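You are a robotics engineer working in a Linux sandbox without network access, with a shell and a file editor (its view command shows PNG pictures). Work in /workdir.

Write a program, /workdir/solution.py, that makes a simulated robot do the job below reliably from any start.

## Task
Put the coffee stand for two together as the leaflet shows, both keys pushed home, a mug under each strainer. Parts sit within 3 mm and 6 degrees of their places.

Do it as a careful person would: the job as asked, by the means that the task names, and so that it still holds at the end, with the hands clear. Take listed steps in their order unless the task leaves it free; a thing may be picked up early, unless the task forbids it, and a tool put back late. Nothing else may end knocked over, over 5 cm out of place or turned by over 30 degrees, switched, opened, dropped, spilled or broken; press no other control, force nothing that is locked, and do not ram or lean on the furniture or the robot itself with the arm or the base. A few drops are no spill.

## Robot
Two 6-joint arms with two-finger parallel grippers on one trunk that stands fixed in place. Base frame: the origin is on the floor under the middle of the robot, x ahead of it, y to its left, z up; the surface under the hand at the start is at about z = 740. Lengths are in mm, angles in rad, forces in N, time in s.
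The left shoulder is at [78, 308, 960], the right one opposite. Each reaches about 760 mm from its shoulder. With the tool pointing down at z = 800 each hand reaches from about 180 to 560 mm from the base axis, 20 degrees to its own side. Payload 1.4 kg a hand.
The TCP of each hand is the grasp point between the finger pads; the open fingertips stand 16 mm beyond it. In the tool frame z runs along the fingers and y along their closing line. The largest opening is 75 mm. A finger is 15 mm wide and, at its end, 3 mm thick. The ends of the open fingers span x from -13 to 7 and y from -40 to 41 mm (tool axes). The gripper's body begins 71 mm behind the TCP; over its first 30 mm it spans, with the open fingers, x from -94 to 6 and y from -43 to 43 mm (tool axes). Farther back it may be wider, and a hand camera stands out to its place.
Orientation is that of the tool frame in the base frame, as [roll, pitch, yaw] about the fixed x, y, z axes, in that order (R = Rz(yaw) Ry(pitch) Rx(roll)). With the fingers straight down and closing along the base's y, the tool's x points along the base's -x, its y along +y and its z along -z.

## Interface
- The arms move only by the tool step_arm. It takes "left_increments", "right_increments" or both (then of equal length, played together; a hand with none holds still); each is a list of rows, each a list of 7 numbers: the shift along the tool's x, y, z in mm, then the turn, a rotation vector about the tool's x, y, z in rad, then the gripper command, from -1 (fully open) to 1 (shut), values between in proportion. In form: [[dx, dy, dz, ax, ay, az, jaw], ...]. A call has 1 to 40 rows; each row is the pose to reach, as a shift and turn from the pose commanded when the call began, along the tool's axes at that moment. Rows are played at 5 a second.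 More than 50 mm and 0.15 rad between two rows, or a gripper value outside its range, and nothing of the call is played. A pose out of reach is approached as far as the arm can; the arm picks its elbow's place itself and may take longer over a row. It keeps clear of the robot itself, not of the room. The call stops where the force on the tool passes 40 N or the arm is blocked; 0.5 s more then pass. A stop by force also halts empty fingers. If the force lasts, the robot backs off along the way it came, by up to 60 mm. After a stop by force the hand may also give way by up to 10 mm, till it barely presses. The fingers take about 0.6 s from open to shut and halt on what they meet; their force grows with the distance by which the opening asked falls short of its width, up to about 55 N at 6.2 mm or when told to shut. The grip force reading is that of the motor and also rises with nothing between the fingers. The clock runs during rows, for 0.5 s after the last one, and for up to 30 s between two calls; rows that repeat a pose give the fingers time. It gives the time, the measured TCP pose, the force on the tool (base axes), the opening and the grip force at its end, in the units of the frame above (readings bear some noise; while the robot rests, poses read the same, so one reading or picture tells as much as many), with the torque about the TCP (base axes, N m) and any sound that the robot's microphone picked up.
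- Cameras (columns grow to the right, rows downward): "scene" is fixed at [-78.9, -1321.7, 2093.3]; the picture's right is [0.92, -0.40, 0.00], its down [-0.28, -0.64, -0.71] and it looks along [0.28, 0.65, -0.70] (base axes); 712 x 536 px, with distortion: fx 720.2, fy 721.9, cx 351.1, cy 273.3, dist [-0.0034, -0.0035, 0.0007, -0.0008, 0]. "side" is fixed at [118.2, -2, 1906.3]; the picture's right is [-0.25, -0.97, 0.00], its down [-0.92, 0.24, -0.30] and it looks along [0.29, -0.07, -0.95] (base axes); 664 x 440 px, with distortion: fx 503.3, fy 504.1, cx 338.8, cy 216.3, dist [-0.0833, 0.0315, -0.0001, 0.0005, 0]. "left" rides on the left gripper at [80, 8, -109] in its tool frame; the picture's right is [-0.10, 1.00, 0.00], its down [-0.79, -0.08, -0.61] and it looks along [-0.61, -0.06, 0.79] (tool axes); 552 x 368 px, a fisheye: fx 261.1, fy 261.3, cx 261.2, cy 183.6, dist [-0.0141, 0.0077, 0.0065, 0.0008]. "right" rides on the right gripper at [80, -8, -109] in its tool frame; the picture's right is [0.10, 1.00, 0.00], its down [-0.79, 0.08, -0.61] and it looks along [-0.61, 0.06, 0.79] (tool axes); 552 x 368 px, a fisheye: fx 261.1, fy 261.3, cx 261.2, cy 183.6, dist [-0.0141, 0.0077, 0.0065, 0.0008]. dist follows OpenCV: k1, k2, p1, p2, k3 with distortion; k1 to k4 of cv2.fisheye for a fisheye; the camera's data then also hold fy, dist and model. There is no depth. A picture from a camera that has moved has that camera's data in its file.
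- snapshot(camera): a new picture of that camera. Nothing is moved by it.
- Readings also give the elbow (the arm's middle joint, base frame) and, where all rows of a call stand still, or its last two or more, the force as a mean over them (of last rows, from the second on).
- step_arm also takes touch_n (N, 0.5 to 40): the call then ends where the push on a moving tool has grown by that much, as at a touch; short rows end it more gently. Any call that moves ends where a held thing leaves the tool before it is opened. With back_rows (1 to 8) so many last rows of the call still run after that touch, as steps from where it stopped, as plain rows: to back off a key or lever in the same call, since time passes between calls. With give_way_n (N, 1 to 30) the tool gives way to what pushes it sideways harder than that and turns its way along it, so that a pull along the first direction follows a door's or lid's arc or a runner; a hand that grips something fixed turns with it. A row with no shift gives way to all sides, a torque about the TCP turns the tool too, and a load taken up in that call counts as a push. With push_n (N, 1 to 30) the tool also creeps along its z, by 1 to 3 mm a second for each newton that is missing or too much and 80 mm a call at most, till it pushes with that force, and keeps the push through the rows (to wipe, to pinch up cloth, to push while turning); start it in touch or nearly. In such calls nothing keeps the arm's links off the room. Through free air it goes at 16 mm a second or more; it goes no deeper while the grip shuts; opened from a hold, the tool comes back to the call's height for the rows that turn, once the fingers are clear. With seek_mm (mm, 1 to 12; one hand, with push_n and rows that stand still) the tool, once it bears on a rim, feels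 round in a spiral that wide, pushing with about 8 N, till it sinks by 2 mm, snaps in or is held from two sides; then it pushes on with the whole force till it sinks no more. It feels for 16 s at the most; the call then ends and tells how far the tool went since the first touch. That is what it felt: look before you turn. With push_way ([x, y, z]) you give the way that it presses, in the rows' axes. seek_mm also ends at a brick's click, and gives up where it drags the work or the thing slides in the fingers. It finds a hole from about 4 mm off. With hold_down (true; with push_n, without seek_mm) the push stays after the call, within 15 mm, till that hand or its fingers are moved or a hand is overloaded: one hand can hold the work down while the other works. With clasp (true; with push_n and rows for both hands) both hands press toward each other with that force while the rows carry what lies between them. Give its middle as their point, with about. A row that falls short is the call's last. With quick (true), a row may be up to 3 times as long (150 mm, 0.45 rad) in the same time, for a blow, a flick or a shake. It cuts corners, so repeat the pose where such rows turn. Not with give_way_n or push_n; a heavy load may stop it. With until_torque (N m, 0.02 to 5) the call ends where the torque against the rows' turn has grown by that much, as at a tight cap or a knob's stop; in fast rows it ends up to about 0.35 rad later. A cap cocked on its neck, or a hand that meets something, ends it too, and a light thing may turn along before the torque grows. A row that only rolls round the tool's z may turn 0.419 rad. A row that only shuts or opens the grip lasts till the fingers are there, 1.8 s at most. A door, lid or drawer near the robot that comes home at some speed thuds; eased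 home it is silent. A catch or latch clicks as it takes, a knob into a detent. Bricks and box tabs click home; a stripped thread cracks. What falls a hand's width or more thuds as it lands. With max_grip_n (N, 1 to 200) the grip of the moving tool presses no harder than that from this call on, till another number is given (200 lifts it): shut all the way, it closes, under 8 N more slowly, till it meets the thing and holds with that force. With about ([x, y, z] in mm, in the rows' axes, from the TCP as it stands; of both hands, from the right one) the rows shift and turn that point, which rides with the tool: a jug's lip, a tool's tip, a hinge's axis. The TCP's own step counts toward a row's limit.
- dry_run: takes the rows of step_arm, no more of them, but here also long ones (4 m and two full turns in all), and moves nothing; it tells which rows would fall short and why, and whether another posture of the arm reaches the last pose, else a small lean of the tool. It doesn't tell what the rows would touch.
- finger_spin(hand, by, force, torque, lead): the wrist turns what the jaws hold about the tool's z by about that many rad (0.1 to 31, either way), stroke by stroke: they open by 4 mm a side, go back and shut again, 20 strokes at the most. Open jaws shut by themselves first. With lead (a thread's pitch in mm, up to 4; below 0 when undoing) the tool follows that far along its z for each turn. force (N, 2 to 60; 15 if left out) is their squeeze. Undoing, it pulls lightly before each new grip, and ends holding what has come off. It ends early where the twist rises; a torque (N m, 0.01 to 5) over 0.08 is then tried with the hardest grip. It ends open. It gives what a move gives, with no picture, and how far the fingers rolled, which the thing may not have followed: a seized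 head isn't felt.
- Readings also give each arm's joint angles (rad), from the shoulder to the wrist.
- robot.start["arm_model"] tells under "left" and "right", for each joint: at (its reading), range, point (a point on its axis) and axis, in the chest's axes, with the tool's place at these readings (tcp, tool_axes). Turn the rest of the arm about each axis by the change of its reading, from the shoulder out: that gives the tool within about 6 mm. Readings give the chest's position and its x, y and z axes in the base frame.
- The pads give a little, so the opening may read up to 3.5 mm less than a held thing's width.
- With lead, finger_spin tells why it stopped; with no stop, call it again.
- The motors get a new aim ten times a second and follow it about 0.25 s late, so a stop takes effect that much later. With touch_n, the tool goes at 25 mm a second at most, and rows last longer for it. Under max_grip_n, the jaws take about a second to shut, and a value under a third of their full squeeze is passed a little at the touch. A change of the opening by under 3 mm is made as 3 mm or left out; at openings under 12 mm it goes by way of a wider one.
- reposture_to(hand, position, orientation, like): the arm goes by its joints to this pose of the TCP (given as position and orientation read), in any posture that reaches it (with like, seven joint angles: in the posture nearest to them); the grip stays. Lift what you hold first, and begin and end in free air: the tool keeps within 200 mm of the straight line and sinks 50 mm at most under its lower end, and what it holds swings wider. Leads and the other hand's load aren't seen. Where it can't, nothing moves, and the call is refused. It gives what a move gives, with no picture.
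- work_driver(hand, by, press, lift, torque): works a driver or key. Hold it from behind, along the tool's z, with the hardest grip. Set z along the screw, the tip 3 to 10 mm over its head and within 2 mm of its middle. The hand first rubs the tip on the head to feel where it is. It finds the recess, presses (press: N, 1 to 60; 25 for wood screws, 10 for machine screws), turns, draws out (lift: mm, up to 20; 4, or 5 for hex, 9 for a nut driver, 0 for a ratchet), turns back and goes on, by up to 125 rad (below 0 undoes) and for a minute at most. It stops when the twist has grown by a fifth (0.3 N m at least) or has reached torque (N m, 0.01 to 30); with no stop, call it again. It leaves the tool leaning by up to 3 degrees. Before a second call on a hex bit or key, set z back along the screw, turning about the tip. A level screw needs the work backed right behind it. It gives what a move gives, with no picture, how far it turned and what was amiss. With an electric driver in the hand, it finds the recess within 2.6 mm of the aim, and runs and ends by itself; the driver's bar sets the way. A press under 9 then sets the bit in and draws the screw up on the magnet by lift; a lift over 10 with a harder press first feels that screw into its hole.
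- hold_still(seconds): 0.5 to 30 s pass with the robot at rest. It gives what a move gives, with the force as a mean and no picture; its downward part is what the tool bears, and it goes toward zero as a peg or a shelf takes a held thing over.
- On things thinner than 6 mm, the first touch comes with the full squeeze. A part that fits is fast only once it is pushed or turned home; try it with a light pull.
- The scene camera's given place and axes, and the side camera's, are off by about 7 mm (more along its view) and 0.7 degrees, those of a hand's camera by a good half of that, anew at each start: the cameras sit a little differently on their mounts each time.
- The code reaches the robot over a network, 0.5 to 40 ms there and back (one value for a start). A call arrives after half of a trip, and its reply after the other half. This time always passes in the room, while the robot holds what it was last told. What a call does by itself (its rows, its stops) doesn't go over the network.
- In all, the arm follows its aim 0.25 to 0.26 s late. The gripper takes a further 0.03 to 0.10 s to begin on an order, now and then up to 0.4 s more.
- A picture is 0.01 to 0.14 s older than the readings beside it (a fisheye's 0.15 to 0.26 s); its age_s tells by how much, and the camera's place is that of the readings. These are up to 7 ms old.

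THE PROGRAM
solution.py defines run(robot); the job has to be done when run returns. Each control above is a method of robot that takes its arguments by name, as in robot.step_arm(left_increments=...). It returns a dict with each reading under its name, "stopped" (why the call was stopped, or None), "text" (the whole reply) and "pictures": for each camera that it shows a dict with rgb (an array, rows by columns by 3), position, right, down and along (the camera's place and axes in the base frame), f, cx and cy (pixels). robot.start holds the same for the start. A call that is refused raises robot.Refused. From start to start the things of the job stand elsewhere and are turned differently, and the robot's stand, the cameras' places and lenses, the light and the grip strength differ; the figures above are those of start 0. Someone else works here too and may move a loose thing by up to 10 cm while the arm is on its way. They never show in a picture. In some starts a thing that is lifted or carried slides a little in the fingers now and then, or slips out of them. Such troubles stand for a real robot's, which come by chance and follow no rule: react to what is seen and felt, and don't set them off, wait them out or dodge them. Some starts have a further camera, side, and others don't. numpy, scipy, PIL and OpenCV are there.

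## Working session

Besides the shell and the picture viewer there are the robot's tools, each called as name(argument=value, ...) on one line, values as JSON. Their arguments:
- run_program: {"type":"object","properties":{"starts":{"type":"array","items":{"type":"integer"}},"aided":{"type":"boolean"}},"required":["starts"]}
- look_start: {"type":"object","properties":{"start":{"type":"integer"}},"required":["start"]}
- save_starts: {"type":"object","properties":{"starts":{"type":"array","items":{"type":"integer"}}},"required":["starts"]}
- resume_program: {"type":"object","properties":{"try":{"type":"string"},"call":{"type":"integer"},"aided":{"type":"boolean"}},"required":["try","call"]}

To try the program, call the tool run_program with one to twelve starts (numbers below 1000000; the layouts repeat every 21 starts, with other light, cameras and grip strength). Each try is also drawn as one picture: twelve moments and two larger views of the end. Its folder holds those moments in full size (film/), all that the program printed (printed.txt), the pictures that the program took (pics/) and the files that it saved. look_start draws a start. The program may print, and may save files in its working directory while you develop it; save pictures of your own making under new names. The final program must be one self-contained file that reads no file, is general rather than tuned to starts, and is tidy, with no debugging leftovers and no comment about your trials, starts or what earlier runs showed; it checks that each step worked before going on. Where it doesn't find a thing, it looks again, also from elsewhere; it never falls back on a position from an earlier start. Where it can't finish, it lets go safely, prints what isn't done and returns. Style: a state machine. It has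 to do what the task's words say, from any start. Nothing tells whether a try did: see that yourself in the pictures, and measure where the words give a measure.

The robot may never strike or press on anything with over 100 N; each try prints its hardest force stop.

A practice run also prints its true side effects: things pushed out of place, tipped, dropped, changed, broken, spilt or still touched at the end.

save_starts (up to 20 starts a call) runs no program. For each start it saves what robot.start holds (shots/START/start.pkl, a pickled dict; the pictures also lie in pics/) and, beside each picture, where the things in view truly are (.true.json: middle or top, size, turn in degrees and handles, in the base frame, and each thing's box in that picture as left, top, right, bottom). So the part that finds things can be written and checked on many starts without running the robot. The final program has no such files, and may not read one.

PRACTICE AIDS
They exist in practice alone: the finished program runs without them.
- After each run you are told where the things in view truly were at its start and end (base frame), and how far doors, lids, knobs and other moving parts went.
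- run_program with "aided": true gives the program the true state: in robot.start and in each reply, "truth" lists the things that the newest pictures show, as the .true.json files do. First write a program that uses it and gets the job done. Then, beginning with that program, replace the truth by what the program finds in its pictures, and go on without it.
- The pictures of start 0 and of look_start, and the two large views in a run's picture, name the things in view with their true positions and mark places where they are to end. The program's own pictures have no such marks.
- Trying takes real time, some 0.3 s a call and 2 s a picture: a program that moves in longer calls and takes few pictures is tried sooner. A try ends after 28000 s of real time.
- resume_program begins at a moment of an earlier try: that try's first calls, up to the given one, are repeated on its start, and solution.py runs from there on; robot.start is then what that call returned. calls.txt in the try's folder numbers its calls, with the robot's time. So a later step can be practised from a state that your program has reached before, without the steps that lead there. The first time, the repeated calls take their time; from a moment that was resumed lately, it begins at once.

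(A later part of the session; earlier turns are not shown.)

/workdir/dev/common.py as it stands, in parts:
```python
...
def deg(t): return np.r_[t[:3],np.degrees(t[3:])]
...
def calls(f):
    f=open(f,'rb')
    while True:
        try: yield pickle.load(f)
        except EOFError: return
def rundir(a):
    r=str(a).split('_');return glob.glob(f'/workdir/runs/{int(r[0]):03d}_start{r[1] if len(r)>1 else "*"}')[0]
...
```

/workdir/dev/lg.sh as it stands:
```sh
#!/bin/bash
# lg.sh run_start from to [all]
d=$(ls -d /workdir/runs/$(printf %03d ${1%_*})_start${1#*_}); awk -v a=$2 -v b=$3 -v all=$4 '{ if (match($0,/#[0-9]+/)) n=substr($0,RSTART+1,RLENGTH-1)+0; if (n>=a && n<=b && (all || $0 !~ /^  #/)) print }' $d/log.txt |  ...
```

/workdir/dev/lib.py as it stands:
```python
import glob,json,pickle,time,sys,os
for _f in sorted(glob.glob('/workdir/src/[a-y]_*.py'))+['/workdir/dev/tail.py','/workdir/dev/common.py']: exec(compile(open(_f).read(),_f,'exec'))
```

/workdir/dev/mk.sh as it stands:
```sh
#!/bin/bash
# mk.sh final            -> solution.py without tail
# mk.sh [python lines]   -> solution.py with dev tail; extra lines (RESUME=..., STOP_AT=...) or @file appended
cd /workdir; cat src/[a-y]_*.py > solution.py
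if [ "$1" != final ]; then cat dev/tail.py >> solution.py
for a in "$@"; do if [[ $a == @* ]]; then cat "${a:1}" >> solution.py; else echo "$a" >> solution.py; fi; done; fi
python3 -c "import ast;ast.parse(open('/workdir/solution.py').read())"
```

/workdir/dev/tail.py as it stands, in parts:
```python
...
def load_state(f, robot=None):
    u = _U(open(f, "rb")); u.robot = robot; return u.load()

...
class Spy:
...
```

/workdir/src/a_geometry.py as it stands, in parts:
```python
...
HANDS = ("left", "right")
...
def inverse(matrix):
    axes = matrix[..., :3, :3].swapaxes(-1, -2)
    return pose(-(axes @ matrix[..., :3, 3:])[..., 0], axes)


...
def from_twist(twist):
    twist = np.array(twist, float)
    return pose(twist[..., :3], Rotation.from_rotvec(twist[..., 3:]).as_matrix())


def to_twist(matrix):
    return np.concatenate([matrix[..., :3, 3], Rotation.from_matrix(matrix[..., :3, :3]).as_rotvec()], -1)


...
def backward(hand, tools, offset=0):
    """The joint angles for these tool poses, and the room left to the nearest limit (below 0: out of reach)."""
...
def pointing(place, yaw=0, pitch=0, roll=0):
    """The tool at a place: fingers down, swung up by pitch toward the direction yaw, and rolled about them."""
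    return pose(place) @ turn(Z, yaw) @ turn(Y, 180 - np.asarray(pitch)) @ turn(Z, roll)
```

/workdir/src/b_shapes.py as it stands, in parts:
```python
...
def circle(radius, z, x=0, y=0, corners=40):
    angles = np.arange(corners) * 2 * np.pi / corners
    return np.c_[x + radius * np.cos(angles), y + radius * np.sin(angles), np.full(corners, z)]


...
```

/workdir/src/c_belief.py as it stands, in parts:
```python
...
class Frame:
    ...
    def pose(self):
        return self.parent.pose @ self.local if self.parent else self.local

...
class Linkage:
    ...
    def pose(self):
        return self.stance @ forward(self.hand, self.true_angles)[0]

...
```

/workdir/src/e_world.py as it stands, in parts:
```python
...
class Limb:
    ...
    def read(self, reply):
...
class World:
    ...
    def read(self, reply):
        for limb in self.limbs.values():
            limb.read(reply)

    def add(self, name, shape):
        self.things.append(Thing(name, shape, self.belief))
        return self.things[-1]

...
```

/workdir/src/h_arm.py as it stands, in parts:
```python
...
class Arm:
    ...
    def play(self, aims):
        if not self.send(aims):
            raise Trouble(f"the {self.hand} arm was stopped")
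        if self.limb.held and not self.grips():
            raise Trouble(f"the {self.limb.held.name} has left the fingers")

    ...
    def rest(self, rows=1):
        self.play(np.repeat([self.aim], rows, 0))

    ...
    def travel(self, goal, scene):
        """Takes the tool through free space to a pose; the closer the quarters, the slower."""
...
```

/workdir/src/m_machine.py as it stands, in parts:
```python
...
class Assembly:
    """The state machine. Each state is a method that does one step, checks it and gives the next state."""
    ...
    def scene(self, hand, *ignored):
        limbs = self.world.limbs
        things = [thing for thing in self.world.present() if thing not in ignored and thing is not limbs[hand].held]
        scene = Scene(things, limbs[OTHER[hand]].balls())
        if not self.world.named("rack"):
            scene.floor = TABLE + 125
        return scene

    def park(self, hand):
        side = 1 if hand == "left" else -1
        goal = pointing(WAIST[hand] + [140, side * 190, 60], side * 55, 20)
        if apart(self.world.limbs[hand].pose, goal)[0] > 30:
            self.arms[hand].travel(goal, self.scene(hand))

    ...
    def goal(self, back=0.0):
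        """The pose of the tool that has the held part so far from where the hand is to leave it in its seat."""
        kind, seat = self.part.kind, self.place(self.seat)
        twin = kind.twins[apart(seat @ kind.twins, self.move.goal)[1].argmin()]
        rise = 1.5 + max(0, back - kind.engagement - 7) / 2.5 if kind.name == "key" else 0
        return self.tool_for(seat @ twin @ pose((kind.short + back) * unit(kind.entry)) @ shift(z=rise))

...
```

View /workdir/tmp/a.png

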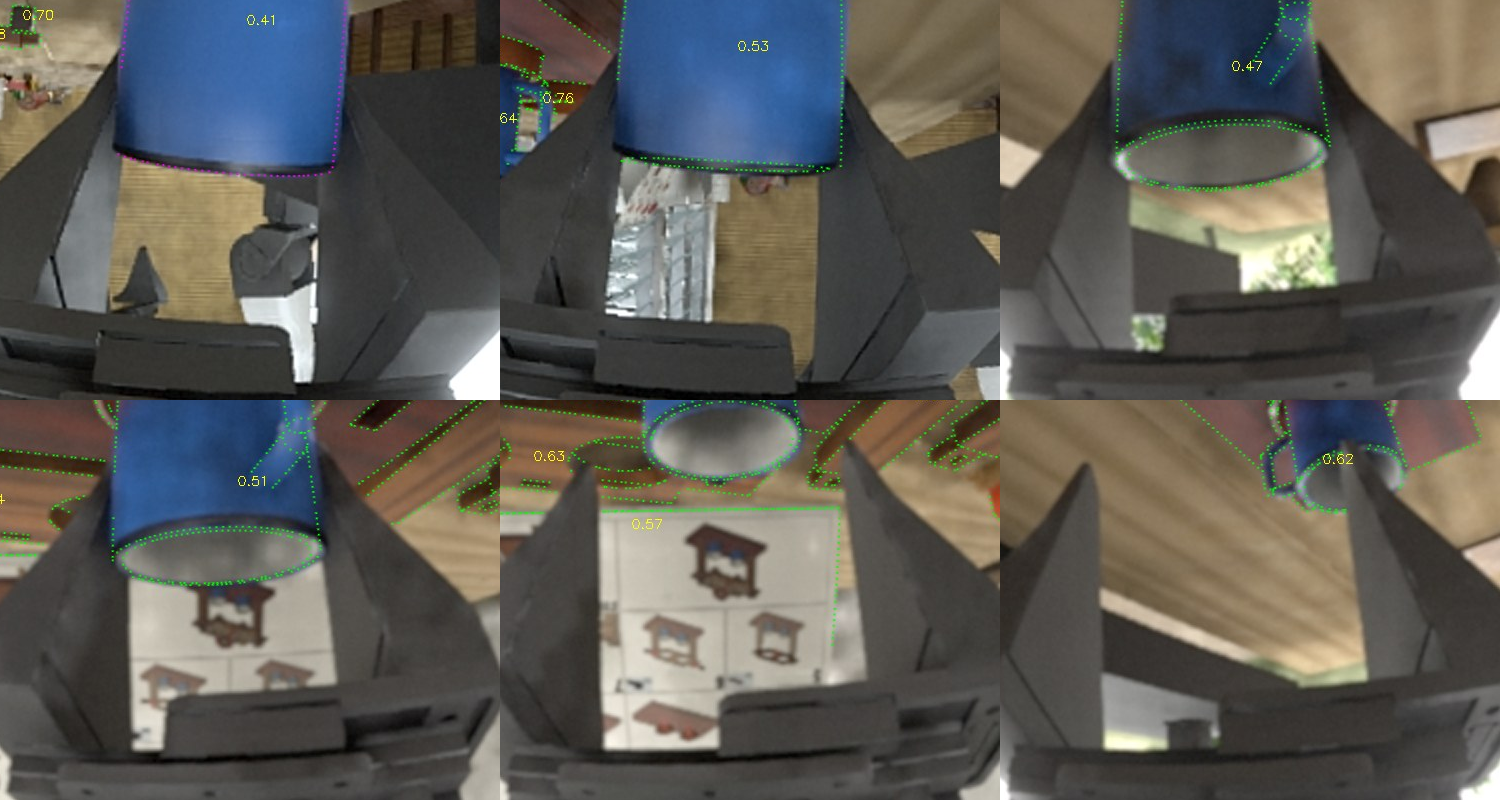

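```bash
cd /workdir; grep -n "STATE\|TROUBLE" runs/014_start7/log.txt | grep -A22 -m1 "fetch post" | cut -d: -f2 | cut -d' ' -f2,5,6 | tr '\n' ';'; echo; W=170 dev/lg.sh 14_7 545 625 all | cut -c1-170
```

```text
#421 fetch post;#439 carry post;#441 bring post;#451 insert post;#472 release post;#479 check post;#487 choose post;#489 fetch post;#509 carry post;#511 set_down post;#539 fetch post;#558 carry post;#560 bring post;#570 insert post;the go into;#592 recover post;#592 carry post;#594 bring post;#606 insert post;the go into;#634 recover post;#634 carry post;#636 bring post;
LOOK #545 right 1.5s bas:0.63/247 pos:0.69/222 mug:0.63/153 boa:0.83/105 pos:0.72/102 dis:0.79/62 dis:0.81/49 | 
 post loose in base [24.1 -225.9 7.7 -111. -28.1 -111.3] sd [0.76 0.37 0.42 0.15 0.26 0.46]
 TRUTH [127. -169. 9.] yaw -151.0 tilt 90 est-truth [-0.2 -0.8 -0.8] base [445.0, 100.0] -90.0
 #546 646.7 r n1 d[2.6 0.5 1.6] p[303.4 -73.1 808.] F[0.5 -1.2 -0.5] g68.0 0.0 
 #547 647.4 r n1 d[0.1 0.4 10.6] p[302.5 -68.4 800.7] F[0. 0.3 1.3] g68.0 0.0 
 #548 648.1 r n1 d[0.1 -1.5 11.9] p[297.7 -63.8 788.8] F[0.9 -0.5 0.2] g68.0 0.0 
 #549 648.8 r n1 d[0.5 -0.5 9.8] p[294.8 -60.5 780.6] F[-0.2 0.6 0.8] g68.0 0.0 
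 #550 649.5 r n1 d[0.1 0.3 6.5] p[293.4 -56.5 775.1] F[0.4 -1.2 1.] g68.0 0.1 
 #551 650.3 r n1 d[-0.2 -0.1 6.3] p[291.7 -54.5 769.] F[-0.1 -0.6 0.2] g68.0 0.2 
 #552 651.0 r n1 d[0.5 0.3 6.3] p[289.9 -51.3 764.] F[0.8 -0.1 1.5] g68.0 0.1 
 #553 651.7 r n1 d[0.2 0.4 6.6] p[287.6 -49. 757.1] F[-0.2 -1.2 1.2] g68.0 0.0 
 #554 652.6 r n2 d[0.5 0.8 -0.7] p[288.9 -48.6 757.3] F[-0.5 1.2 3.7] g68.0 0.1 
 #555 654.0 r n3 d[0. 0. 0.] p[288.7 -47.4 757.7] F[1.4 0.8 -0.5] g49.6 54.7 
 #556 654.7 r n1 d[3.8 -0.3 -7.] p[287.1 -48.1 762.2] F[1.9 0. -2.8] g49.6 55.0 
 #557 655.4 r n1 d[4.9 0.7 -9.2] p[287.2 -49.1 772.7] F[-0.1 -0.6 -3.4] g49.6 55.4 
 #558 656.1 r n1 d[4.5 1. -7.4] p[288.7 -48. 779.5] F[3.1 0.7 -4.4] g49.6 54.9 
STATE #558 t=656 real=775 carry post
 #559 656.8 r n1 d[0. 0. 0.] p[289.1 -49. 779.1] F[1. 0.1 -1.9] g49.6 55.1 
LOOK #560 right 1.7s bas:0.53/251 pos:0.75/149 dis:0.73/81 mug:0.64/81 boa:0.85/48 pos:0.83/44 | 
 post held in base [26. -227. 28.4 -110.6 -29.2 -111.1] sd [1.32 0.53 3.08 0.19 0.42 2.47] off grasp [0.6 -0. 0.3 -0.4 -0.1 0.5]
 TRUTH [127. -169. 30.] yaw 2.0 tilt 90 est-truth [0.9 -0.6 -1.2] base [445.0, 100.0] -90.0
PLAN post 0.1s right w50 tcp[12. 0. 140.5] z[-0.87 -0.01 -0.5] > seat [443.4 224.7 753.4] cost 1.4
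STATE #560 t=657 real=776 bring post
 #561 664.6 r n18 d[183.8 91.4 -129.7] p[331.1 80. 980.4] F[-7.1 -4.9 -2.9] g49.6 54.9 
 #562 668.5 r n17 d[-128.8 68. 109.1] p[446.1 207.6 919.9] F[-9.9 -9.6 -2.2] g49.6 54.9 
 #563 669.5 r n2 d[-11.1 -1.8 -0.3] p[452.1 212.9 929.7] F[-10. -8.2 -2.7] g49.6 55.3 
 #564 670.4 r n2 d[0.2 2.4 0.4] p[449.3 213.4 929.7] F[-7.3 -6.5 -3.] g49.6 54.4 
 #565 671.2 r n1 d[0. 0. 0.] p[449. 213.7 930.] F[-0.6 -0.6 -1.9] g49.6 55.1 
LOOK #566 right 2.1s pos:0.86/134 lea:0.61/83 cre:0.85/32 | 
 post held in base [-124.5 -0.9 49.8 -0.3 -0.3 0.1] sd [1.4 0.72 4.33 0.19 0.42 3.13] off grasp [0.9 -0.1 -0.1 -0.3 -0.4 0.4]
 TRUTH [-124. 1. 166.] yaw -180.0 tilt 0 est-truth [-1.2 -1.2 0.8] base [445.0, 100.0] -90.0
 #567 675.5 l n15 d[46.7 -322.7 154.9] p[463.2 316.3 848.8] F[-3. -2.1 1.3] g68.3 0.0 
 #568 676.9 l n3 d[0. 0. 0.] p[464. 316.2 847.7] F[0.1 0.3 -0.9] g75.0 0.1 
 #569 677.6 l n1 d[0. 0. 0.] p[464. 316.2 847.7] F[0.1 -0.2 -0.2] g75.0 0.1 
LOOK #570 left 1.9s pos:0.57/318 boa:0.59/293 bas:0.64/168 pos:0.61/116 mug:0.47/69 mug:0.76/64 lea:0.55/52 dis:0.68/31 cre:0.58/24 | 
 post held in base [-124.2 0.4 50.3 -0.2 -0.1 -1.4] sd [0.68 0.4 0.42 0.15 0.29 0.45] off grasp [-0.6 -0.1 0.3 -1.5 -0.3 -0.3]
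 TRUTH [-124. 1. 167.] yaw -180.0 tilt 0 est-truth [-0.3 -0.2 0.3] base [445.0, 100.0] -90.0
STATE #570 t=678 real=804 insert post
 #571 678.9 r n1 d[4.2 0.2 2.9] p[448.2 214.5 929.9] F[-4.2 -3.3 -1.3] g49.6 54.8 
 #572 679.6 r n1 d[6.2 -0.2 4.1] p[448. 215.9 922.3] F[0.1 -1. 0.1] g49.6 55.1 
 #573 680.5 r n2 d[0.8 -0.2 -0.3] p[448.5 215.6 922.2] F[0.6 0.1 -0.8] g49.6 55.0 
 #574 681.4 r n2 d[0.6 0.1 -0.2] p[449. 213.5 919.3] F[-10.6 -8.1 -1.9] g49.6 55.0 
 #575 682.4 r n2 d[-1.8 0.5 0.1] p[446.8 216.2 921.5] F[-10. -10.5 -2.7] g49.6 55.2 
 #576 683.3 r n2 d[0.4 -1. -0.8] p[448.5 215.2 921.8] F[-3.4 -2.3 -2.] g49.6 55.1 
 #577 684.2 r n2 d[0.3 0.1 -0.1] p[447.7 214.3 922.3] F[-4.5 -4.5 -3.1] g49.6 54.9 
 #578 684.9 r n1 d[2.7 -0.5 2.1] p[447.3 215.5 918.2] F[-3.6 -4.1 -1.3] g49.6 55.4 
 #579 685.6 r n1 d[3.2 -0.8 1.4] p[448.4 215.6 917.] F[4.9 4.3 0.3] g49.6 55.1 
 #580 686.5 r n1 d[3.2 -0. 1.3] p[448.7 215.5 913.4] F[9.5 9.4 -0.5] g49.6 54.6 
 #581 687.2 r n1 d[3.2 0.2 1.5] p[449.1 215. 913.] F[3.9 3.4 3.4] g49.6 55.3 
 #582 687.9 r n1 d[3. 0.5 1.8] p[447.5 215.6 913.] F[9.1 6.7 1.] g49.6 54.6 
 #583 688.6 r n1 d[3.2 -0.7 1.3] p[448.2 214.9 912.] F[3. 1.4 2.6] g49.6 54.9 
 #584 689.4 r n1 d[2.9 -0.2 1.8] p[449.1 215. 911.3] F[-9.2 -8.9 -0.2] g49.6 55.2 
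 #585 690.1 r n1 d[3. 0.5 1.7] p[448.2 215.3 911.6] F[-2.6 -3.4 2.7] g49.6 55.1 
 #586 690.8 r n1 d[3.1 -0.2 1.5] p[448.2 215.4 911.7] F[1.5 0.6 4.2] g49.6 55.2 
 #587 691.5 r n1 d[3.1 -0.2 1.4] p[447.8 215.9 911.8] F[5.1 3.4 5.1] g49.6 55.4 
 #588 692.5 r n2 d[-18.2 0.3 -9.8] p[448.6 215. 912.9] F[1.4 0.4 -0.9] g49.6 54.8 
 #589 710.8 r n3 d[0. 0. 0.] p[453.7 216.1 907.9] F[-10.5 -7.9 9.8] g49.6 55.1 {'push_n': 8, 'seek_mm': 3, 'push_way': [0.8745120608725655, -0.022137845767908528, 0.48449
!! None | right joints allow a turn about the tool's z of: [2.618, -1.571] the right tool went since the first touch: [0.9, 2.3, 0.1]
 #590 711.5 r n1 d[-6.7 2. -3.1] p[450.9 221. 908.6] F[-3.4 1.3 7.8] g49.6 54.7 
 #591 712.2 r n1 d[-9.4 1.5 -9.] p[450.3 223.2 909.2] F[-7.3 -2.5 2.] g49.6 55.2 
 #592 713.1 r n2 d[-12.2 2.3 -13.5] p[453.4 215.1 910.6] F[-9.8 -4.6 -0.4] g49.6 55.2 
TROUBLE the post doesn't go into its seat
STATE #592 t=713 real=860 recover post
STATE #592 t=713 real=860 carry post
 #593 713.9 r n1 d[0. 0. 0.] p[453.3 215.1 911.1] F[-2.9 0.7 0.7] g49.6 54.6 
LOOK #594 right 2.4s pos:0.86/140 lea:0.63/87 key:0.75/39 mug:0.00/0 cre:0.74/15 | post~7
 post held in base [-124.2 0.5 31.2 -0.5 -1.9 -0.3] sd [1.28 0.52 3.09 0.17 0.4 1.98] off grasp [-0.3 -0.2 -0.2 -1.1 -1.4 -0.9]
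 TRUTH [-128. 2. 149.] yaw -179.0 tilt 2 est-truth [-0.1 -0.5 -0.8] base [445.0, 100.0] -90.0
PLAN post 0.0s right w50 tcp[12.1 0.2 141.5] z[-0.88 -0.02 -0.48] > seat [443.3 224.7 753.4] cost 3.4
STATE #594 t=714 real=862 bring post
 #595 717.9 l n15 d[228.3 -41.1 -275.9] p[202.4 492.8 1018.] F[1.7 3.2 3.2] g75.0 0.0 
 #596 719.1 r n3 d[4.1 -2.7 9.5] p[451.5 216.2 893.1] F[0.6 4.8 0.3] g49.6 55.2 
 #597 720.2 r n3 d[-27.4 0.4 -23.] p[451.5 207.7 895.3] F[-0.8 3.6 -5.3] g49.6 55.5 
 #598 721.1 r n2 d[-21.2 0.7 -10.2] p[448. 205.6 897.1] F[5.1 9.1 -6.3] g49.6 54.8 
 #599 722.0 r n2 d[-21. -1.6 -8.5] p[448. 202.7 903.4] F[3.4 6.5 -8.6] g49.6 55.3 
 #600 723.0 r n2 d[-18.5 -1.6 -4.3] p[462.1 200.1 948.1] F[10.3 8.7 -0.3] g49.6 55.0 
 #601 723.9 r n2 d[7.8 7.7 13.7] p[457.2 211.2 952.5] F[2.2 1.4 0.7] g49.6 55.6 
 #602 724.6 r n1 d[0. 0. 0.] p[457.2 211.1 952.1] F[0.5 0. -0.4] g49.6 54.9 
LOOK #603 right 2.1s pos:0.82/136 lea:0.64/69 cre:0.87/38 | post~16
 post held in base [-144.8 11.8 74. 1.4 8.7 -1.4] sd [1.48 0.67 4.32 0.2 0.44 2.73] off grasp [-0.4 -0.4 -1.5 -1.2 5.6 -1.]
 TRUTH [-126.8 14.2 190.] yaw 179.0 tilt 9 est-truth [-0.3 -5.4 -0.4] base [443.0, 98.0] -89.0
 #604 728.4 l n13 d[34. -293.3 136.8] p[442.4 334.8 866.8] F[1.9 2.6 -0.5] g75.0 0.0 
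 #605 729.1 l n1 d[0. 0. 0.] p[442.3 335.1 866.6] F[-0.3 -0.4 0.8] g75.0 0.2 
LOOK #606 left 2.0s pos:0.47/290 boa:0.61/187 bas:0.34/135 lea:0.50/113 mug:0.56/62 dis:0.46/32 cre:0.78/32 | 
 post held in base [-144.8 12.1 73.8 1.5 9.3 -1.6] sd [0.63 0.52 0.41 0.18 0.25 0.4] off grasp [-1. -0.5 -0.5 -1.5 6.2 -1.]
 TRUTH [-126.8 13.2 189.] yaw 179.0 tilt 9 est-truth [0.8 -4.3 0.2] base [443.0, 98.0] -89.0
STATE #606 t=729 real=889 insert post
 #607 730.3 r n1 d[6.2 2.2 3.9] p[454.7 212.2 943.] F[-5.5 -3.4 -3.2] g49.6 55.0 
 #608 731.0 r n1 d[5.3 1.9 3.4] p[452.2 213.7 937.9] F[1.9 0.8 0.1] g49.6 54.8 
 #609 731.8 r n1 d[6.7 1.6 3.8] p[450.6 211.8 927.8] F[-7. -8. -1.5] g49.6 54.8 
 #610 732.5 r n1 d[5.9 3.8 3.2] p[448. 212.2 927.8] F[-1.3 -1.9 0.2] g49.6 54.8 
 #611 733.4 r n2 d[3.7 0.8 2.] p[446.7 210.9 916.6] F[0.9 1.1 -1.3] g49.6 55.1 
 #612 734.3 r n2 d[-3.1 0.1 -2.] p[446.4 211.3 925.2] F[-1.5 -2.2 -0.8] g49.6 55.0 
 #613 735.2 r n2 d[1.9 -0.3 1.4] p[446.8 211.3 919.] F[2.3 1.7 -1.2] g49.6 55.0 
 #614 736.2 r n2 d[-1.6 0.1 -1.2] p[445.1 209.1 916.3] F[-4.1 -5.6 -1.4] g49.6 54.3 
 #615 737.1 r n2 d[-4. -1. -1.2] p[449.8 215.1 934.6] F[-1.5 -2.6 0.2] g49.6 54.5 
 #616 737.9 r n1 d[6.8 3.8 -0.6] p[441.9 207.8 915.7] F[2.5 2.5 -3.7] g49.6 54.8 
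 #617 738.9 r n1 d[-0.5 -6. 6.] p[451. 216.1 927.9] F[-2.3 -1.9 1.7] g49.6 54.6 
 #618 739.6 r n1 d[6.3 3.9 -0.8] p[447.3 211.5 923.] F[-1.2 -1.9 0.] g49.6 54.6 
 #619 740.4 r n1 d[2.9 -0.4 3.] p[445.9 209.6 913.5] F[0.4 0.4 1.4] g49.6 54.4 
 #620 741.2 r n1 d[0.7 -2.6 4.6] p[450.4 212.4 911.] F[0.1 1.4 0.9] g49.6 54.7 
 #621 741.9 r n1 d[2.3 1.1 2.8] p[449.4 215.6 913.4] F[-1.4 -2.5 0.9] g49.6 55.5 
 #622 742.6 r n1 d[3.7 0.4 0.9] p[448.4 215.7 912.7] F[-1.8 -2.2 1.5] g49.6 55.0 
 #623 743.4 r n1 d[3.8 -0.3 0.9] p[446.7 212.1 898.7] F[5.8 4.2 0.4] g49.6 54.5 
 #624 744.1 r n1 d[2.4 -0.9 2.6] p[451.2 217.4 918.2] F[2. 0.1 4.1] g49.6 54.9 
 #625 744.8 r n1 d[3.7 1.1 0.5] p[450.6 216.5 914.4] F[2.7 2. 3.1] g49.6 55.2 
```

```bash
cd /workdir; export OMP_NUM_THREADS=1; cat > dev/t_ins.py <<'E'
# t_ins.py part [verbose run:n ...] : nose error relative to seat during inserts
exec(open('/workdir/dev/lib.py').read())
np.set_printoptions(precision=1,suppress=True,linewidth=200)
def trace(d,f):
    m,_=load_state(f);n=int(os.path.basename(f)[:4]);out=[];p=m.part
    for k,name,a,r in calls(d+'/calls.pkl'):
        if k<=n: continue
        if name=='snapshot' or k>n+45: break
        m.world.read(r);h=m.move.hand
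        G=m.goal()@p.frame.local
        nose=pose((24,0,4)) if p.name=='key' else pose()
        out.append((k,deg(to_twist(inverse(G@nose)@p.pose@nose)),np.array(r[h+'_contact_force'])@G[:3,:3],len(a)>1,np.array(a.get(h+'_increments',[[0]*7]))[-1]))
    return m,out
if ':' in sys.argv[1]:
    for a in sys.argv[1:]:
        r,n=a.split(':');d=rundir(r);m,o=trace(d,f'{d}/ck/{int(n):04d}_insert.pkl');print(a,m.part.name,m.move.hand,'tool z',(m.goal()[:3,2]).round(2),'tcp',inverse(m.part.frame.local)[:3,3])
        for k,e,F,s,row in o: print(k,e,'F',F,'seek'*s)
else:
  for d in sorted(glob.glob(f'/workdir/runs/{int(sys.argv[2]):03d}_*')):
    for f in sorted(glob.glob(d+'/ck/*_insert.pkl')):
        m,_=load_state(f)
        if m.part.name!=sys.argv[1]: continue
        m,o=trace(d,f);ax=0 if m.part.name=='key' else 2;sg=-1 if ax==0 else 1;eng=m.part.kind.engagement
        z=np.array([sg*e[1][ax] for e in o]);j=np.argmax(z<eng+1.2) if (z<eng+1.2).any() else len(z)-1
        print(d[-7:].strip('_start'),os.path.basename(f)[:4],m.move.hand[0],'h%.0f'%inverse(m.part.frame.local)[2,3],'p%.0f'%np.degrees(np.arccos(-m.goal()[2,2])),'before',o[max(j-1,0)][1][:3],'at',o[j][1],'least %.1f'%z.min(),'seek' if any(e[3] for e in o) else '')
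E
python3 dev/t_ins.py post 14; python3 dev/t_ins.py 14_7:570
```

```text
1 1021 l h120 p55 before [ 0.1  0.4 22.8] at [-0.4 -0.3 18.8  0.1  0.   0.1] least -2.6 
1 1063 l h120 p56 before [-0.9 -1.8 25.7] at [ 1.5  1.6 19.6  0.3 -0.3 -0.1] least 17.1 seek
1 1094 l h119 p60 before [ 0.2  1.2 22.2] at [ 0.  -1.3 19.9 -0.2 -0.1 -0.2] least -3.1 seek
1 1200 r h118 p55 before [-2.   1.7 24.9] at [-0.3 -0.8 21.1 -0.   0.   0. ] least -0.4 
10 0430 l h111 p80 before [-0.2 -0.2 24.6] at [-0.3  0.6 20.5  0.1  0.2  0.3] least -0.4 
10 0544 r h122 p60 before [-0.3  0.7 25. ] at [ 0.2 -1.1 20.7 -0.2 -0.  -0.1] least -3.0 
13 0776 l h110 p85 before [-0.4  0.3 21.4] at [ 1.1 -1.4 17.  -0.3  0.   0.1] least -1.8 
13 0891 l h118 p55 before [-0.8  0.1 26.1] at [-1.2  1.8 21.1  0.1 -0.2 -0.3] least 14.6 seek
13 0922 l h116 p53 before [-0.4  1.7 22.5] at [-0.6 -0.7 21.1  0.1  0.1  0.1] least 15.8 seek
13 0958 l h118 p54 before [ 8.2  1.4 20.6] at [ 8.2  1.4 20.6  0.6 -1.6  0.7] least 14.5 seek
13 0995 l h116 p54 before [-0.1  0.4 22.3] at [-1.   0.5 20.   0.1  0.  -0.2] least -1.1 
14 1054 l h115 p75 before [-0.4 -1.  25.1] at [ 0.2  0.5 20.7 -0.1 -0.  -0.3] least -0.5 
14 1180 r h115 p70 before [-0.5  0.9 24.8] at [-0.1  0.5 20.7 -0.   0.1  0. ] least -1.6 
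2 0609 l h113 p70 before [-1.  -0.8 21.9] at [-0.8 -0.5 19.6 -0.   0.1  0.1] least 1.1 
2 0723 r h105 p60 before [-0.3 -0.6 23.7] at [-1.2 -0.6 17.4 -0.1  0.1 -0.3] least 14.9 seek
2 0760 r h107 p52 before [-11.    3.7  35.1] at [-10.2   3.9  35.    1.3   1.4   0.9] least 34.1 seek
2 0792 r h104 p60 before [ 4.   1.2 36.6] at [ 3.9  0.9 36.3  0.3 -0.9 -0.4] least 31.7 seek
2 0826 r h103 p63 before [ 9.2 -1.4 36.6] at [ 9.4 -1.3 36.6 -0.3 -0.7 -0.8] least 32.3 seek
2 0859 r h101 p69 before [10.8 -0.8 35.8] at [10.8 -0.8 35.8 -0.5 -1.2 -0.8] least 32.5 seek
2 0892 r h100 p79 before [ 7.1  1.5 33.5] at [ 7.1  1.5 33.5  0.  -1.6  0.2] least 30.6 seek
2 0969 r h143 p78 before [-0.6  1.3 22.5] at [-0.8 -0.6 21.   0.   0.1  0.2] least -3.2 
2 1052 l h188 p56 before [ 6.   4.1 34.5] at [ 6.   4.3 34.9  0.6 -0.8  0.6] least 34.3 seek
2 1083 l h188 p65 before [15.  -0.2 44.2] at [10.3 -1.  40.1  0.3 -1.7 -0.5] least 34.0 
2 1106 l h186 p71 before [-0.2 -0.3 23.8] at [-0.9 -0.3 20.2  0.1  0.   0. ] least 15.5 seek
2 1144 l h184 p66 before [-1.4 -1.  19.1] at [-1.4 -1.  19.1 -0.3 -0.4  0.1] least 19.1 seek
4 0431 l h111 p90 before [ 0.1 -0.5 25. ] at [ 0.3  0.1 20.6  0.  -0.1 -0. ] least 2.8 seek
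4 0518 r h161 p51 before [-0.6 -1.2 24.1] at [ 0.3  0.2 20.3 -0.   0.1  0.2] least -1.5 
7 0451 l h182 p90 before [-0.1  0.6 22.9] at [-0.4  0.1 20.8  0.1 -0.  -0.4] least -0.9 
7 0570 r h142 p60 before [-1.2  0.7 22.6] at [-0.4  0.4 18.9  0.  -0.1 -0. ] least 15.6 seek
7 0606 r h142 p54 before [-0.4  1.1 32.4] at [ 3.5 -2.2 20.9 -0.1 -0.4 -0.1] least 3.0 seek
7 0648 r h140 p64 before [11.2 -5.1 20.4] at [11.2 -5.1 20.4 -0.9 -3.9  0.2] least 18.1 seek
7 0684 r h139 p66 before [-2.1  2.5 26.1] at [-0.1 -1.2 20.3 -0.1 -0.   0.3] least 17.8 seek
7 0720 r h139 p65 before [ 0.1  0.8 22. ] at [-1.7  1.3 20.1  0.3  0.3  0.1] least 18.3 seek
7 0752 r h140 p65 before [-0.7 -1.  23.7] at [ 0.2  0.2 19.9  0.4  0.   0.1] least 17.7 seek
7 0786 r h139 p66 before [ 0.5  0.7 22.6] at [-1.   1.4 20.1  0.3  0.3  0.1] least 17.6 seek
14_7:570 post right tool z [-0.   0.9 -0.5] tcp [ 11.5   0.1 141.6]
571 [ 0.2 -0.7 35.4 -0.3  0.1 -0.9] F [ 3.3 -4.2 -1.3] 
572 [-1.1 -0.2 27.8  0.   0.  -0.1] F [1.  0.1 0.1] 
573 [-0.8  0.4 27.7  0.1  0.  -0.1] F [-0.1  0.6 -0.8] 
574 [ 1.6  0.6 24.8 -0.1 -0.1 -0.1] F [  8.1 -10.6  -1.9] 
575 [-1.7 -1.5 27.   0.   0.2  0.2] F [ 10.5 -10.   -2.7] 
576 [-0.8  0.4 27.4  0.1  0.2  0.2] F [ 2.3 -3.4 -2. ] 
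577 [ 1.  -0.8 27.8 -0.1 -0.2  0.3] F [ 4.5 -4.5 -3.1] 
578 [-0.5 -0.5 23.7  0.2 -0.1  0.1] F [ 4.1 -3.6 -1.3] 
579 [-1.2  0.7 22.6  0.3  0.2 -0. ] F [-4.3  4.9  0.3] 
580 [-0.4  0.4 18.9  0.  -0.1 -0. ] F [-9.4  9.5 -0.5] 
581 [ 0.1  0.6 18.5 -0.1 -0.1 -0.2] F [-3.4  3.9  3.4] 
582 [-1.2 -0.5 18.6  0.1  0.2 -0.1] F [-6.7  9.1  1. ] 
583 [-0.8  0.1 17.7  0.1  0.3 -0.2] F [-1.4  3.   2.6] 
584 [-0.6  0.8 16.9 -0.   0.2 -0.2] F [ 8.9 -9.2 -0.2] 
585 [-1.2  0.2 17.2  0.1  0.3  0.1] F [ 3.4 -2.6  2.7] 
586 [-1.6  0.3 17.4  0.2  0.4  0.1] F [-0.6  1.5  4.2] 
587 [-2.1 -0.1 17.5  0.2  0.4  0.1] F [-3.4  5.1  5.1] 
588 [-0.9  0.4 18.5  0.   0.3  0.1] F [-0.4  1.4 -0.9] 
589 [-21.1   4.3  17.    0.4   8.5   4.2] F [  7.9 -10.5   9.8] seek
590 [-21.    5.4  16.5   1.7   6.2   2.7] F [-1.3 -3.4  7.8] 
591 [-15.2   6.1  15.6   1.9   2.8   1.7] F [ 2.5 -7.3  2. ] 
592 [ 2.7  6.4 15.9  0.5 -1.3 -1. ] F [ 4.6 -9.8 -0.4] 
593 [ 2.7  6.3 16.4  0.5 -1.3 -1. ] F [-0.7 -2.9  0.7] 
```

```bash
cd /workdir; export OMP_NUM_THREADS=1; cat > dev/t_joint.py <<'E'
exec(open('/workdir/dev/lib.py').read())
def rd(r,h): return pose(r[h+'_position'],Rotation.from_euler('xyz',r[h+'_orientation']).as_matrix())
rows=[]
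for d in sorted(glob.glob('/workdir/runs/014_*')):
    m,_=load_state(d+'/ck/0000_survey.pkl');aim={h:m.arms[h].aim for h in HANDS};last={h:None for h in HANDS};bad=set()
    st=sorted((int(os.path.basename(f)[:4]),os.path.basename(f)[5:-4]) for f in glob.glob(d+'/ck/0*.pkl')+glob.glob(d+'/ck/1*.pkl'))
    for k,name,a,r in calls(d+'/calls.pkl'):
        if name!='step_arm': continue
        h='left' if 'left_increments' in a else 'right';R=np.array(a[h+'_increments'])
        if len(a)>1: bad.add(h)
        aim[h]=aim[h]@from_twist(R[-1,:6])
        if r['stopped'] or 'as far as' in r['text']: aim[h]=rd(r,h);last[h]=None;continue
        if h in bad: continue
        qc=backward(h,aim[h])[0];q=backward(h,rd(r,h))[0]
        s=[x for n,x in st if n<k][-1]
        if last[h] is not None: rows.append((int(d.split('start')[1]),k,h=='left',len(R),s in('insert','set_down'),r[h+'_gripper_force']>20,*qc,*q,*last[h],*r[h+'_joint angles']))
        last[h]=(*qc,*q)
np.save('/workdir/tmp/j.npy',np.array(rows,float));print(len(rows))
E
python3 dev/t_joint.py; python3 - <<'E'
import numpy as np,cv2
A=np.load('/workdir/tmp/j.npy');qc,q,pc,p=[A[:,6+6*i:12+6*i]*1000 for i in range(4)]
sel=(A[:,3]<=2)&(A[:,4]==0)
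ims=[]
for kind in (0,1):
  for j in range(6):
    im=np.full((300,260,3),255,'uint8');cv2.line(im,(130,0),(130,300),(200,200,200));cv2.line(im,(0,150),(260,150),(200,200,200))
    x=(qc-p)[sel,j] if kind==0 else (q-p)[sel,j];y=(q-p)[sel,j] if kind==0 else (qc-q)[sel,j]
    for a,b in zip(x,y): cv2.circle(im,(int(130+a*4),int(150-b*(4 if kind==0 else 8))),0,(0,0,0),-1)
    cv2.putText(im,f'J{j+1}',(5,20),0,.6,(0,0,255),1);ims.append(im)
cv2.imwrite('/workdir/tmp/a.png',np.vstack([np.hstack(ims[:6]),np.hstack(ims[6:])]))
E
```

```text
7838
```

View /workdir/tmp/a.png

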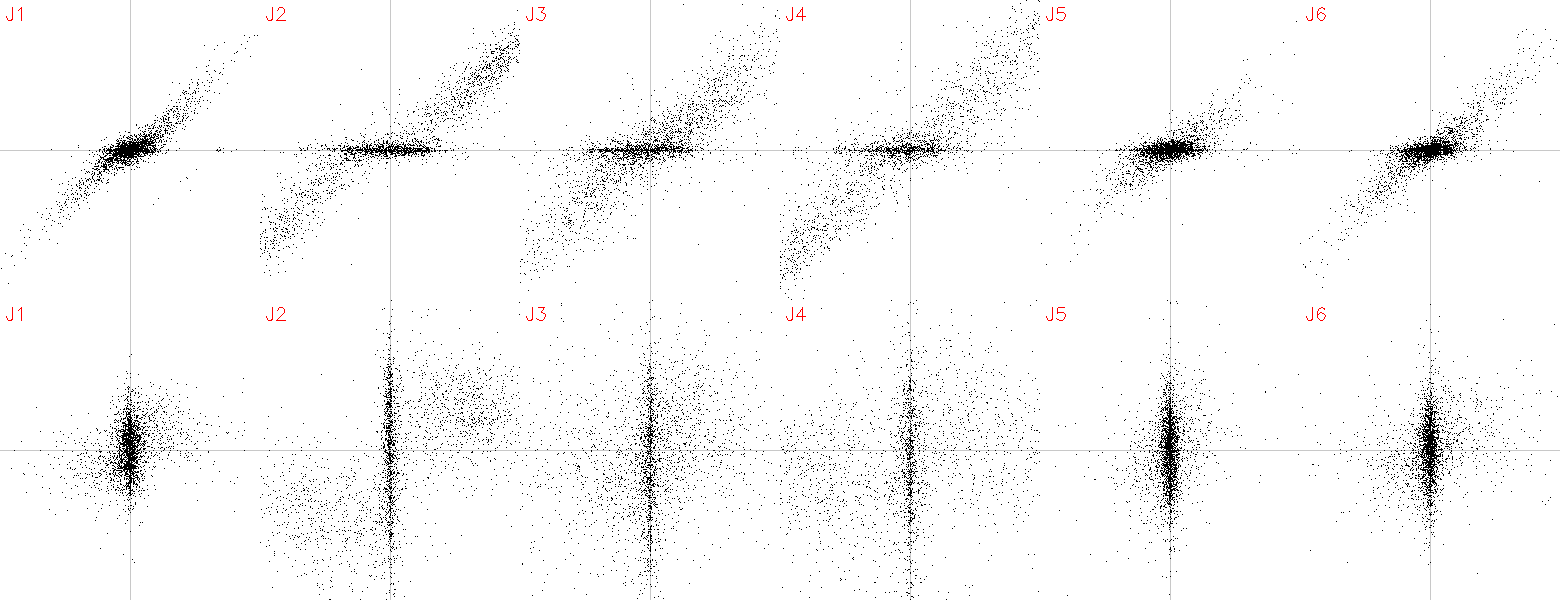

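```bash
cd /workdir; python3 - <<'E'
import numpy as np
np.set_printoptions(precision=1,suppress=True,linewidth=200)
A=np.load('/workdir/tmp/j.npy');qc,q,pc,p=[A[:,6+6*i:12+6*i]*1000 for i in range(4)]
still=(abs(qc-pc).max(1)<1e-3);prevstill=np.r_[False,still[:-1]&(A[1:,1]-A[:-1,1]<=2)&(A[1:,2]==A[:-1,2])];prevsmall=np.r_[False,(A[:-1,3]<=2)&(A[1:,2]==A[:-1,2])]&~prevstill
r1=still&(A[:,3]==1)
print('rest after small move',(r1&prevsmall).sum(),np.sqrt(((q-p)[r1&prevsmall]**2).mean(0)),np.median(abs(q-p)[r1&prevsmall],0))
print('rest after rest',(r1&prevstill).sum(),np.sqrt(((q-p)[r1&prevstill]**2).mean(0)),np.median(abs(q-p)[r1&prevstill],0))
# same-direction steps
d=qc-pc;m=q-p;pm=np.r_[m[:1]*0,m[:-1]];ok=np.r_[False,(A[1:,1]-A[:-1,1]==1)&(A[1:,2]==A[:-1,2])&(A[:-1,3]<=2)]&(A[:,3]<=2)&(A[:,4]==0)
for j in range(6):
    s=ok&(abs(pm[:,j])>4)&(np.sign(d[:,j])==np.sign(pm[:,j]))&(abs(d[:,j])>6);e=((m-d)[:,j]*np.sign(d[:,j]))[s]
    s2=ok&(abs(pm[:,j])>4)&(np.sign(d[:,j])==-np.sign(pm[:,j]))&(abs(m[:,j])>4);e2=((m-d)[:,j]*np.sign(d[:,j]))[s2]
    print('J',j+1,'same',s.sum(),np.percentile(e,[10,50,90]),'reverse',s2.sum(),np.percentile(e2,[10,50,90]) if s2.any() else '')
s=(A[:,0]==7)&(A[:,1]>=563)&(A[:,1]<=588)&(A[:,2]==0)
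for a,c,x in zip(A[s],qc[s],q[s]): print(int(a[1]),int(a[3]),c-qc[s][3],x-q[s][3],c-x)
E
```

```text
rest after small move 486 [0.9 1.5 3.3 2.7 0.9 1.1] [0.3 0.4 0.5 0.7 0.1 0.3]
rest after rest 105 [0.1 0.4 0.6 0.8 0.5 0.5] [0. 0. 0. 0. 0. 0.]
J 1 same 350 [-2.4  0.1  2.8] reverse 15 [-5.1  3.   4.1]
J 2 same 1141 [-4.1 -0.1  4.4] reverse 26 [-13.3  -1.6  13.6]
J 3 same 833 [-7.4  0.1  7. ] reverse 128 [-12.4  -0.9  15.1]
J 4 same 1187 [-7.   0.2  7.6] reverse 104 [-9.4 -0.6  7.2]
J 5 same 73 [-4.8 -0.   4.4] reverse 24 [-6.9  0.7  3.9]
J 6 same 317 [-4.9 -0.2  5.1] reverse 32 [-5.9  0.7  6. ]
563 2 [-2.4 -6.6 -4.7  0.4 -8.8 10.7] [ -4.3  -2.3   6.9 -10.8  -8.6   3.1] [  3.5  -8.1 -27.5  -1.4  12.1   3.4]
564 2 [ 0.6 -8.8 -2.4  5.9 -9.5 11.3] [-1.  -2.1  2.5  0.6 -7.   3.2] [  3.3 -10.6 -20.9  -7.4   9.9   3.9]
565 1 [ 0.6 -8.8 -2.4  5.9 -9.5 11.3] [-0.6 -0.4 -2.   4.2 -5.8  1.9] [  2.8 -12.3 -16.4 -11.    8.7   5.1]
571 1 [0. 0. 0. 0. 0. 0.] [0. 0. 0. 0. 0. 0.] [  1.6  -3.8 -16.  -12.6  12.4  -4.2]
572 1 [ -0.8  13.5   1.4  -7.1  10.  -16.2] [  0.7  14.7   0.7  -9.4   7.9 -15. ] [  0.1  -5.  -15.2 -10.3  14.4  -5.4]
573 2 [ -2.   13.    3.8  -7.1  11.7 -18.4] [ -0.2  15.4  -0.5  -8.6   8.3 -16.7] [ -0.3  -6.3 -11.6 -11.2  15.7  -5.9]
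574 2 [ -2.6  11.9   7.1  -7.7  13.1 -19.4] [ -3.6  11.9  15.8 -16.6  11.6 -19.3] [  2.6  -3.8 -24.7  -3.8  13.9  -4.3]
575 2 [ -0.9  13.2  -0.7  -2.8  12.3 -18.6] [  1.4  12.9   8.  -14.5  13.  -17.6] [ -0.7  -3.6 -24.7  -1.   11.6  -5.2]
576 2 [ -2.6  13.9  -3.4   0.7  10.5 -18.9] [ -1.8  14.6   4.1 -12.3  14.7 -20.3] [  0.8  -4.5 -23.5   0.4   8.1  -2.8]
577 2 [ -2.1  13.3  -3.1   2.7   7.5 -17.4] [ -1.5  16.2  -6.1   5.5  13.6 -23.9] [  1.   -6.7 -13.  -15.4   6.2   2.3]
578 1 [ -1.7  12.2  14.9 -18.9   5.2 -13.2] [  1.3  12.2  19.7 -22.7   8.  -21.2] [ -1.5  -3.9 -20.8  -8.8   9.5   3.7]
579 1 [ -3.4  14.4  25.  -31.6   6.8 -10.9] [ -0.2  11.   30.7 -39.    8.9 -17.1] [ -1.6  -0.4 -21.7  -5.2  10.3   2.1]
580 1 [ -3.9  17.7  30.2 -35.8   7.8 -11.4] [ -0.6  20.5  23.1 -34.1   9.  -17.7] [ -1.8  -6.7  -8.8 -14.3  11.3   2.1]
581 1 [ -4.1  15.1  49.4 -53.    8.8 -11.4] [ -1.7  19.5  26.7 -37.1   8.9 -15. ] [ -0.9  -8.2   6.7 -28.5  12.3  -0.6]
582 1 [ -3.6  13.8  66.1 -68.6   9.8 -13.3] [  0.7   8.4  51.7 -57.6   9.  -14. ] [ -2.7   1.6  -1.5 -23.6  13.2  -3.5]
583 1 [ -4.8  20.2  65.2 -69.6  10.8 -16. ] [ -1.2   6.   61.8 -67.6  10.1 -11.7] [ -2.   10.4 -12.5 -14.6  13.1  -8.5]
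584 1 [ -4.6  28.5  59.5 -66.   11.  -20.3] [ -2.1  13.8  48.1 -58.8  10.3 -12.3] [ -0.9  10.9  -4.6 -19.8  13.1 -12.2]
585 1 [ -3.8  31.6  65.  -70.4  11.  -24.2] [ -1.3  11.5  52.1 -60.9  13.7 -16.9] [ -0.9  16.2  -3.  -22.1   9.7 -11.5]
586 1 [ -3.6  36.2  67.  -72.6   8.7 -24.8] [ -1.4   9.7  56.7 -66.   14.3 -16.6] [ -0.6  22.7  -5.7 -19.2   6.8 -12.5]
587 1 [ -3.4  42.   65.6 -71.    6.  -25.7] [ -0.2  10.   55.9 -66.1  13.4 -15.6] [ -1.6  28.2  -6.3 -17.5   4.9 -14.3]
588 2 [ -4.1  15.1  49.4 -53.    8.8 -11.4] [ -2.4  12.5  45.1 -54.2  14.9 -16.3] [ -0.1  -1.2 -11.7 -11.4   6.2   0.8]
```

```bash
cd /workdir; cat > tmp/exp.py <<'E'
def run(robot):
    m=Assembly(Spy(robot));arm=m.arms['right'];m.park('left');out=[]
    key=int(abs(robot.start['right_position'][0]*10))%3
    for P in ([pointing((445,-125,960),25,55),pointing((448,215,960),53,60),pointing((400,-250,960),0,10)]):
        arm.travel(P,m.scene('right'));arm.rest(2);A=arm.aim
        def go(tag,offs):
            arm.play(np.array([pose(o)@A for o in offs]));out.append((tag,np.array(offs[-1]),inverse(A)@arm.limb.reading,arm.limb.reading[:3,3]-A[:3,3],np.array(m.robot.last['right_joint angles']),arm.limb.force,A))
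        z=lambda v:(0,0,v)
        def top(): go('up',[z(0),z(20),z(36),z(36)]);go('pre',[z(33),z(30),z(30)])
        top()
        for k in range(1,9): go('1row',[z(30-3.5*k)])
        top()
        for k in range(1,9): go('4rows',[z(30-3.5*(k-1+s)) for s in (.25,.5,.75,1)])
        top()
        for k in range(1,9): go('1+3still',[z(30-3.5*k)]*4)
        top()
        for k in range(1,21): go('0.5mm',[z(30-.5*k)])
        for k in range(5): go('still',[z(20)])
        for k in range(8): go('tiny',[z(20+.02*(k%2))])
        for k in range(5):
            top();go('ramp10',[z(30-s) for s in range(1,11)]);go('after',[z(20)])
    pickle.dump(out,open('exp.pkl','wb'))
E
dev/mk.sh @tmp/exp.py
```

```text
(no output)
```

run_program(starts=[7,12])

```text
start 7: the program ran to its end; ended at 281 s after 262 calls; force stops 0; side effects: none; picture: runs/015_start7/film.png
truly, at the start (base frame, mm): stand post middle [509.0, 314.0, 749.0], turned -174.0 degrees; wooden key middle [426.0, 576.0, 750.0], turned -141.0 degrees; drip dish middle [297.0, 18.0, 748.0], turned -111.0 degrees; blue enamel mug middle [574.0, -170.0, 771.0], turned -88.0 degrees; strainer cone middle [412.0, -349.0, 812.0], turned 0.0 degrees; stand post middle [440.0, 406.0, 749.0], turned 177.0 degrees; wooden key middle [330.0, 279.0, 750.0], turned 91.0 degrees; drip dish middle [292.0, -233.0, 748.0], turned 159.0 degrees; blue enamel mug middle [686.0, -210.0, 771.0], turned -47.0 degrees; strainer cone middle [508.0, -349.0, 812.0], turned 0.0 degrees; top board middle [600.0, 100.0, 759.0], turned -90.0 degrees; painted crest middle [530.0, 480.0, 776.0], turned 0.0 degrees
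truly, at the end (base frame, mm): stand post middle [509.0, 314.0, 749.0], turned -174.0 degrees; wooden key middle [426.0, 576.0, 750.0], turned -141.0 degrees; drip dish middle [297.0, 18.0, 748.0], turned -111.0 degrees; blue enamel mug middle [574.0, -170.0, 771.0], turned -88.0 degrees; strainer cone middle [412.0, -349.0, 812.0], turned 0.0 degrees; stand post middle [440.0, 406.0, 749.0], turned 177.0 degrees; wooden key middle [330.0, 279.0, 750.0], turned 91.0 degrees; drip dish middle [292.0, -233.0, 748.0], turned 159.0 degrees; blue enamel mug middle [686.0, -210.0, 771.0], turned -47.0 degrees; strainer cone middle [508.0, -349.0, 812.0], turned 0.0 degrees; top board middle [600.0, 100.0, 759.0], turned -90.0 degrees; painted crest middle [530.0, 480.0, 776.0], turned 0.0 degrees; stand base middle [445.0, 100.0, 756.0], turned -90.0 degrees

start 12: the program ran to its end; ended at 289 s after 262 calls; force stops 0; side effects: none; picture: runs/015_start12/film.png
truly, at the start (base frame, mm): stand post middle [500.0, 224.0, 749.0], turned -179.0 degrees; wooden key middle [279.0, 328.0, 750.0], turned -104.0 degrees; drip dish middle [437.0, -261.0, 748.0], turned -174.0 degrees; blue enamel mug middle [720.0, -273.0, 771.0], turned -55.0 degrees; strainer cone middle [412.0, -449.0, 812.0], turned 0.0 degrees; stand post middle [504.0, 316.0, 749.0], turned 180.0 degrees; wooden key middle [649.0, 254.0, 750.0], turned 96.0 degrees; drip dish middle [289.0, -165.0, 748.0], turned -32.0 degrees; blue enamel mug middle [588.0, -260.0, 771.0], turned 97.0 degrees; strainer cone middle [508.0, -449.0, 812.0], turned 0.0 degrees; top board middle [600.0, 0.0, 759.0], turned -90.0 degrees; painted crest middle [530.0, 380.0, 776.0], turned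 0.0 degrees; stand base middle [445.0, 0.0, 756.0], turned -90.0 degrees
truly, at the end (base frame, mm): stand post middle [500.0, 224.0, 749.0], turned -179.0 degrees; wooden key middle [279.0, 328.0, 750.0], turned -104.0 degrees; drip dish middle [437.0, -261.0, 748.0], turned -174.0 degrees; blue enamel mug middle [720.0, -273.0, 771.0], turned -55.0 degrees; strainer cone middle [412.0, -449.0, 812.0], turned 0.0 degrees; stand post middle [504.0, 316.0, 749.0], turned 180.0 degrees; wooden key middle [649.0, 254.0, 750.0], turned 96.0 degrees; drip dish middle [289.0, -165.0, 748.0], turned -32.0 degrees; blue enamel mug middle [588.0, -260.0, 771.0], turned 97.0 degrees; strainer cone middle [508.0, -449.0, 812.0], turned 0.0 degrees; top board middle [600.0, 0.0, 759.0], turned -90.0 degrees; painted crest middle [530.0, 380.0, 776.0], turned 0.0 degrees; stand base middle [445.0, 0.0, 756.0], turned -90.0 degrees
```

```bash
cd /workdir; python3 - <<'E'
import pickle,numpy as np,cv2,itertools
np.set_printoptions(precision=1,suppress=True,linewidth=200)
ims=[]
for s in (7,12):
    o=pickle.load(open(f'runs/015_start{s}/exp.pkl','rb'));n=len(o)//3
    for p in range(3):
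        oo=o[p*n:(p+1)*n];im=np.full((200,1500,3),255,'uint8');cv2.line(im,(0,100),(1500,100),(200,200,200))
        A=oo[0][6];r=A[:2,3]-[60,-300];r/=np.linalg.norm(r);R=np.array([[r[0],r[1],0],[-r[1],r[0],0],[0,0,1]])
        E=np.array([R@(e[3]-e[1]) for e in oo]);last=''
        for c,col in enumerate([(0,0,255),(0,160,0),(255,0,0)]):
            cv2.polylines(im,[np.int32(np.c_[np.arange(n)*17+10,100-E[:,c]*15])],False,col,1,cv2.LINE_AA)
            for k in range(n): cv2.circle(im,(k*17+10,int(100-E[k,c]*15)),2,col,-1)
        for k,e in enumerate(oo):
            if e[0]!=last and e[0] not in('pre','after'): cv2.putText(im,e[0][:5],(k*17+2,12+10*(e[0]=='up')),0,.38,(0,0,0));cv2.line(im,(k*17+2,0),(k*17+2,200),(220,220,220))
            last=e[0]
        ims.append(im)
cv2.imwrite('tmp/a.png',np.vstack(ims))
E
```

```text
(no output)
```

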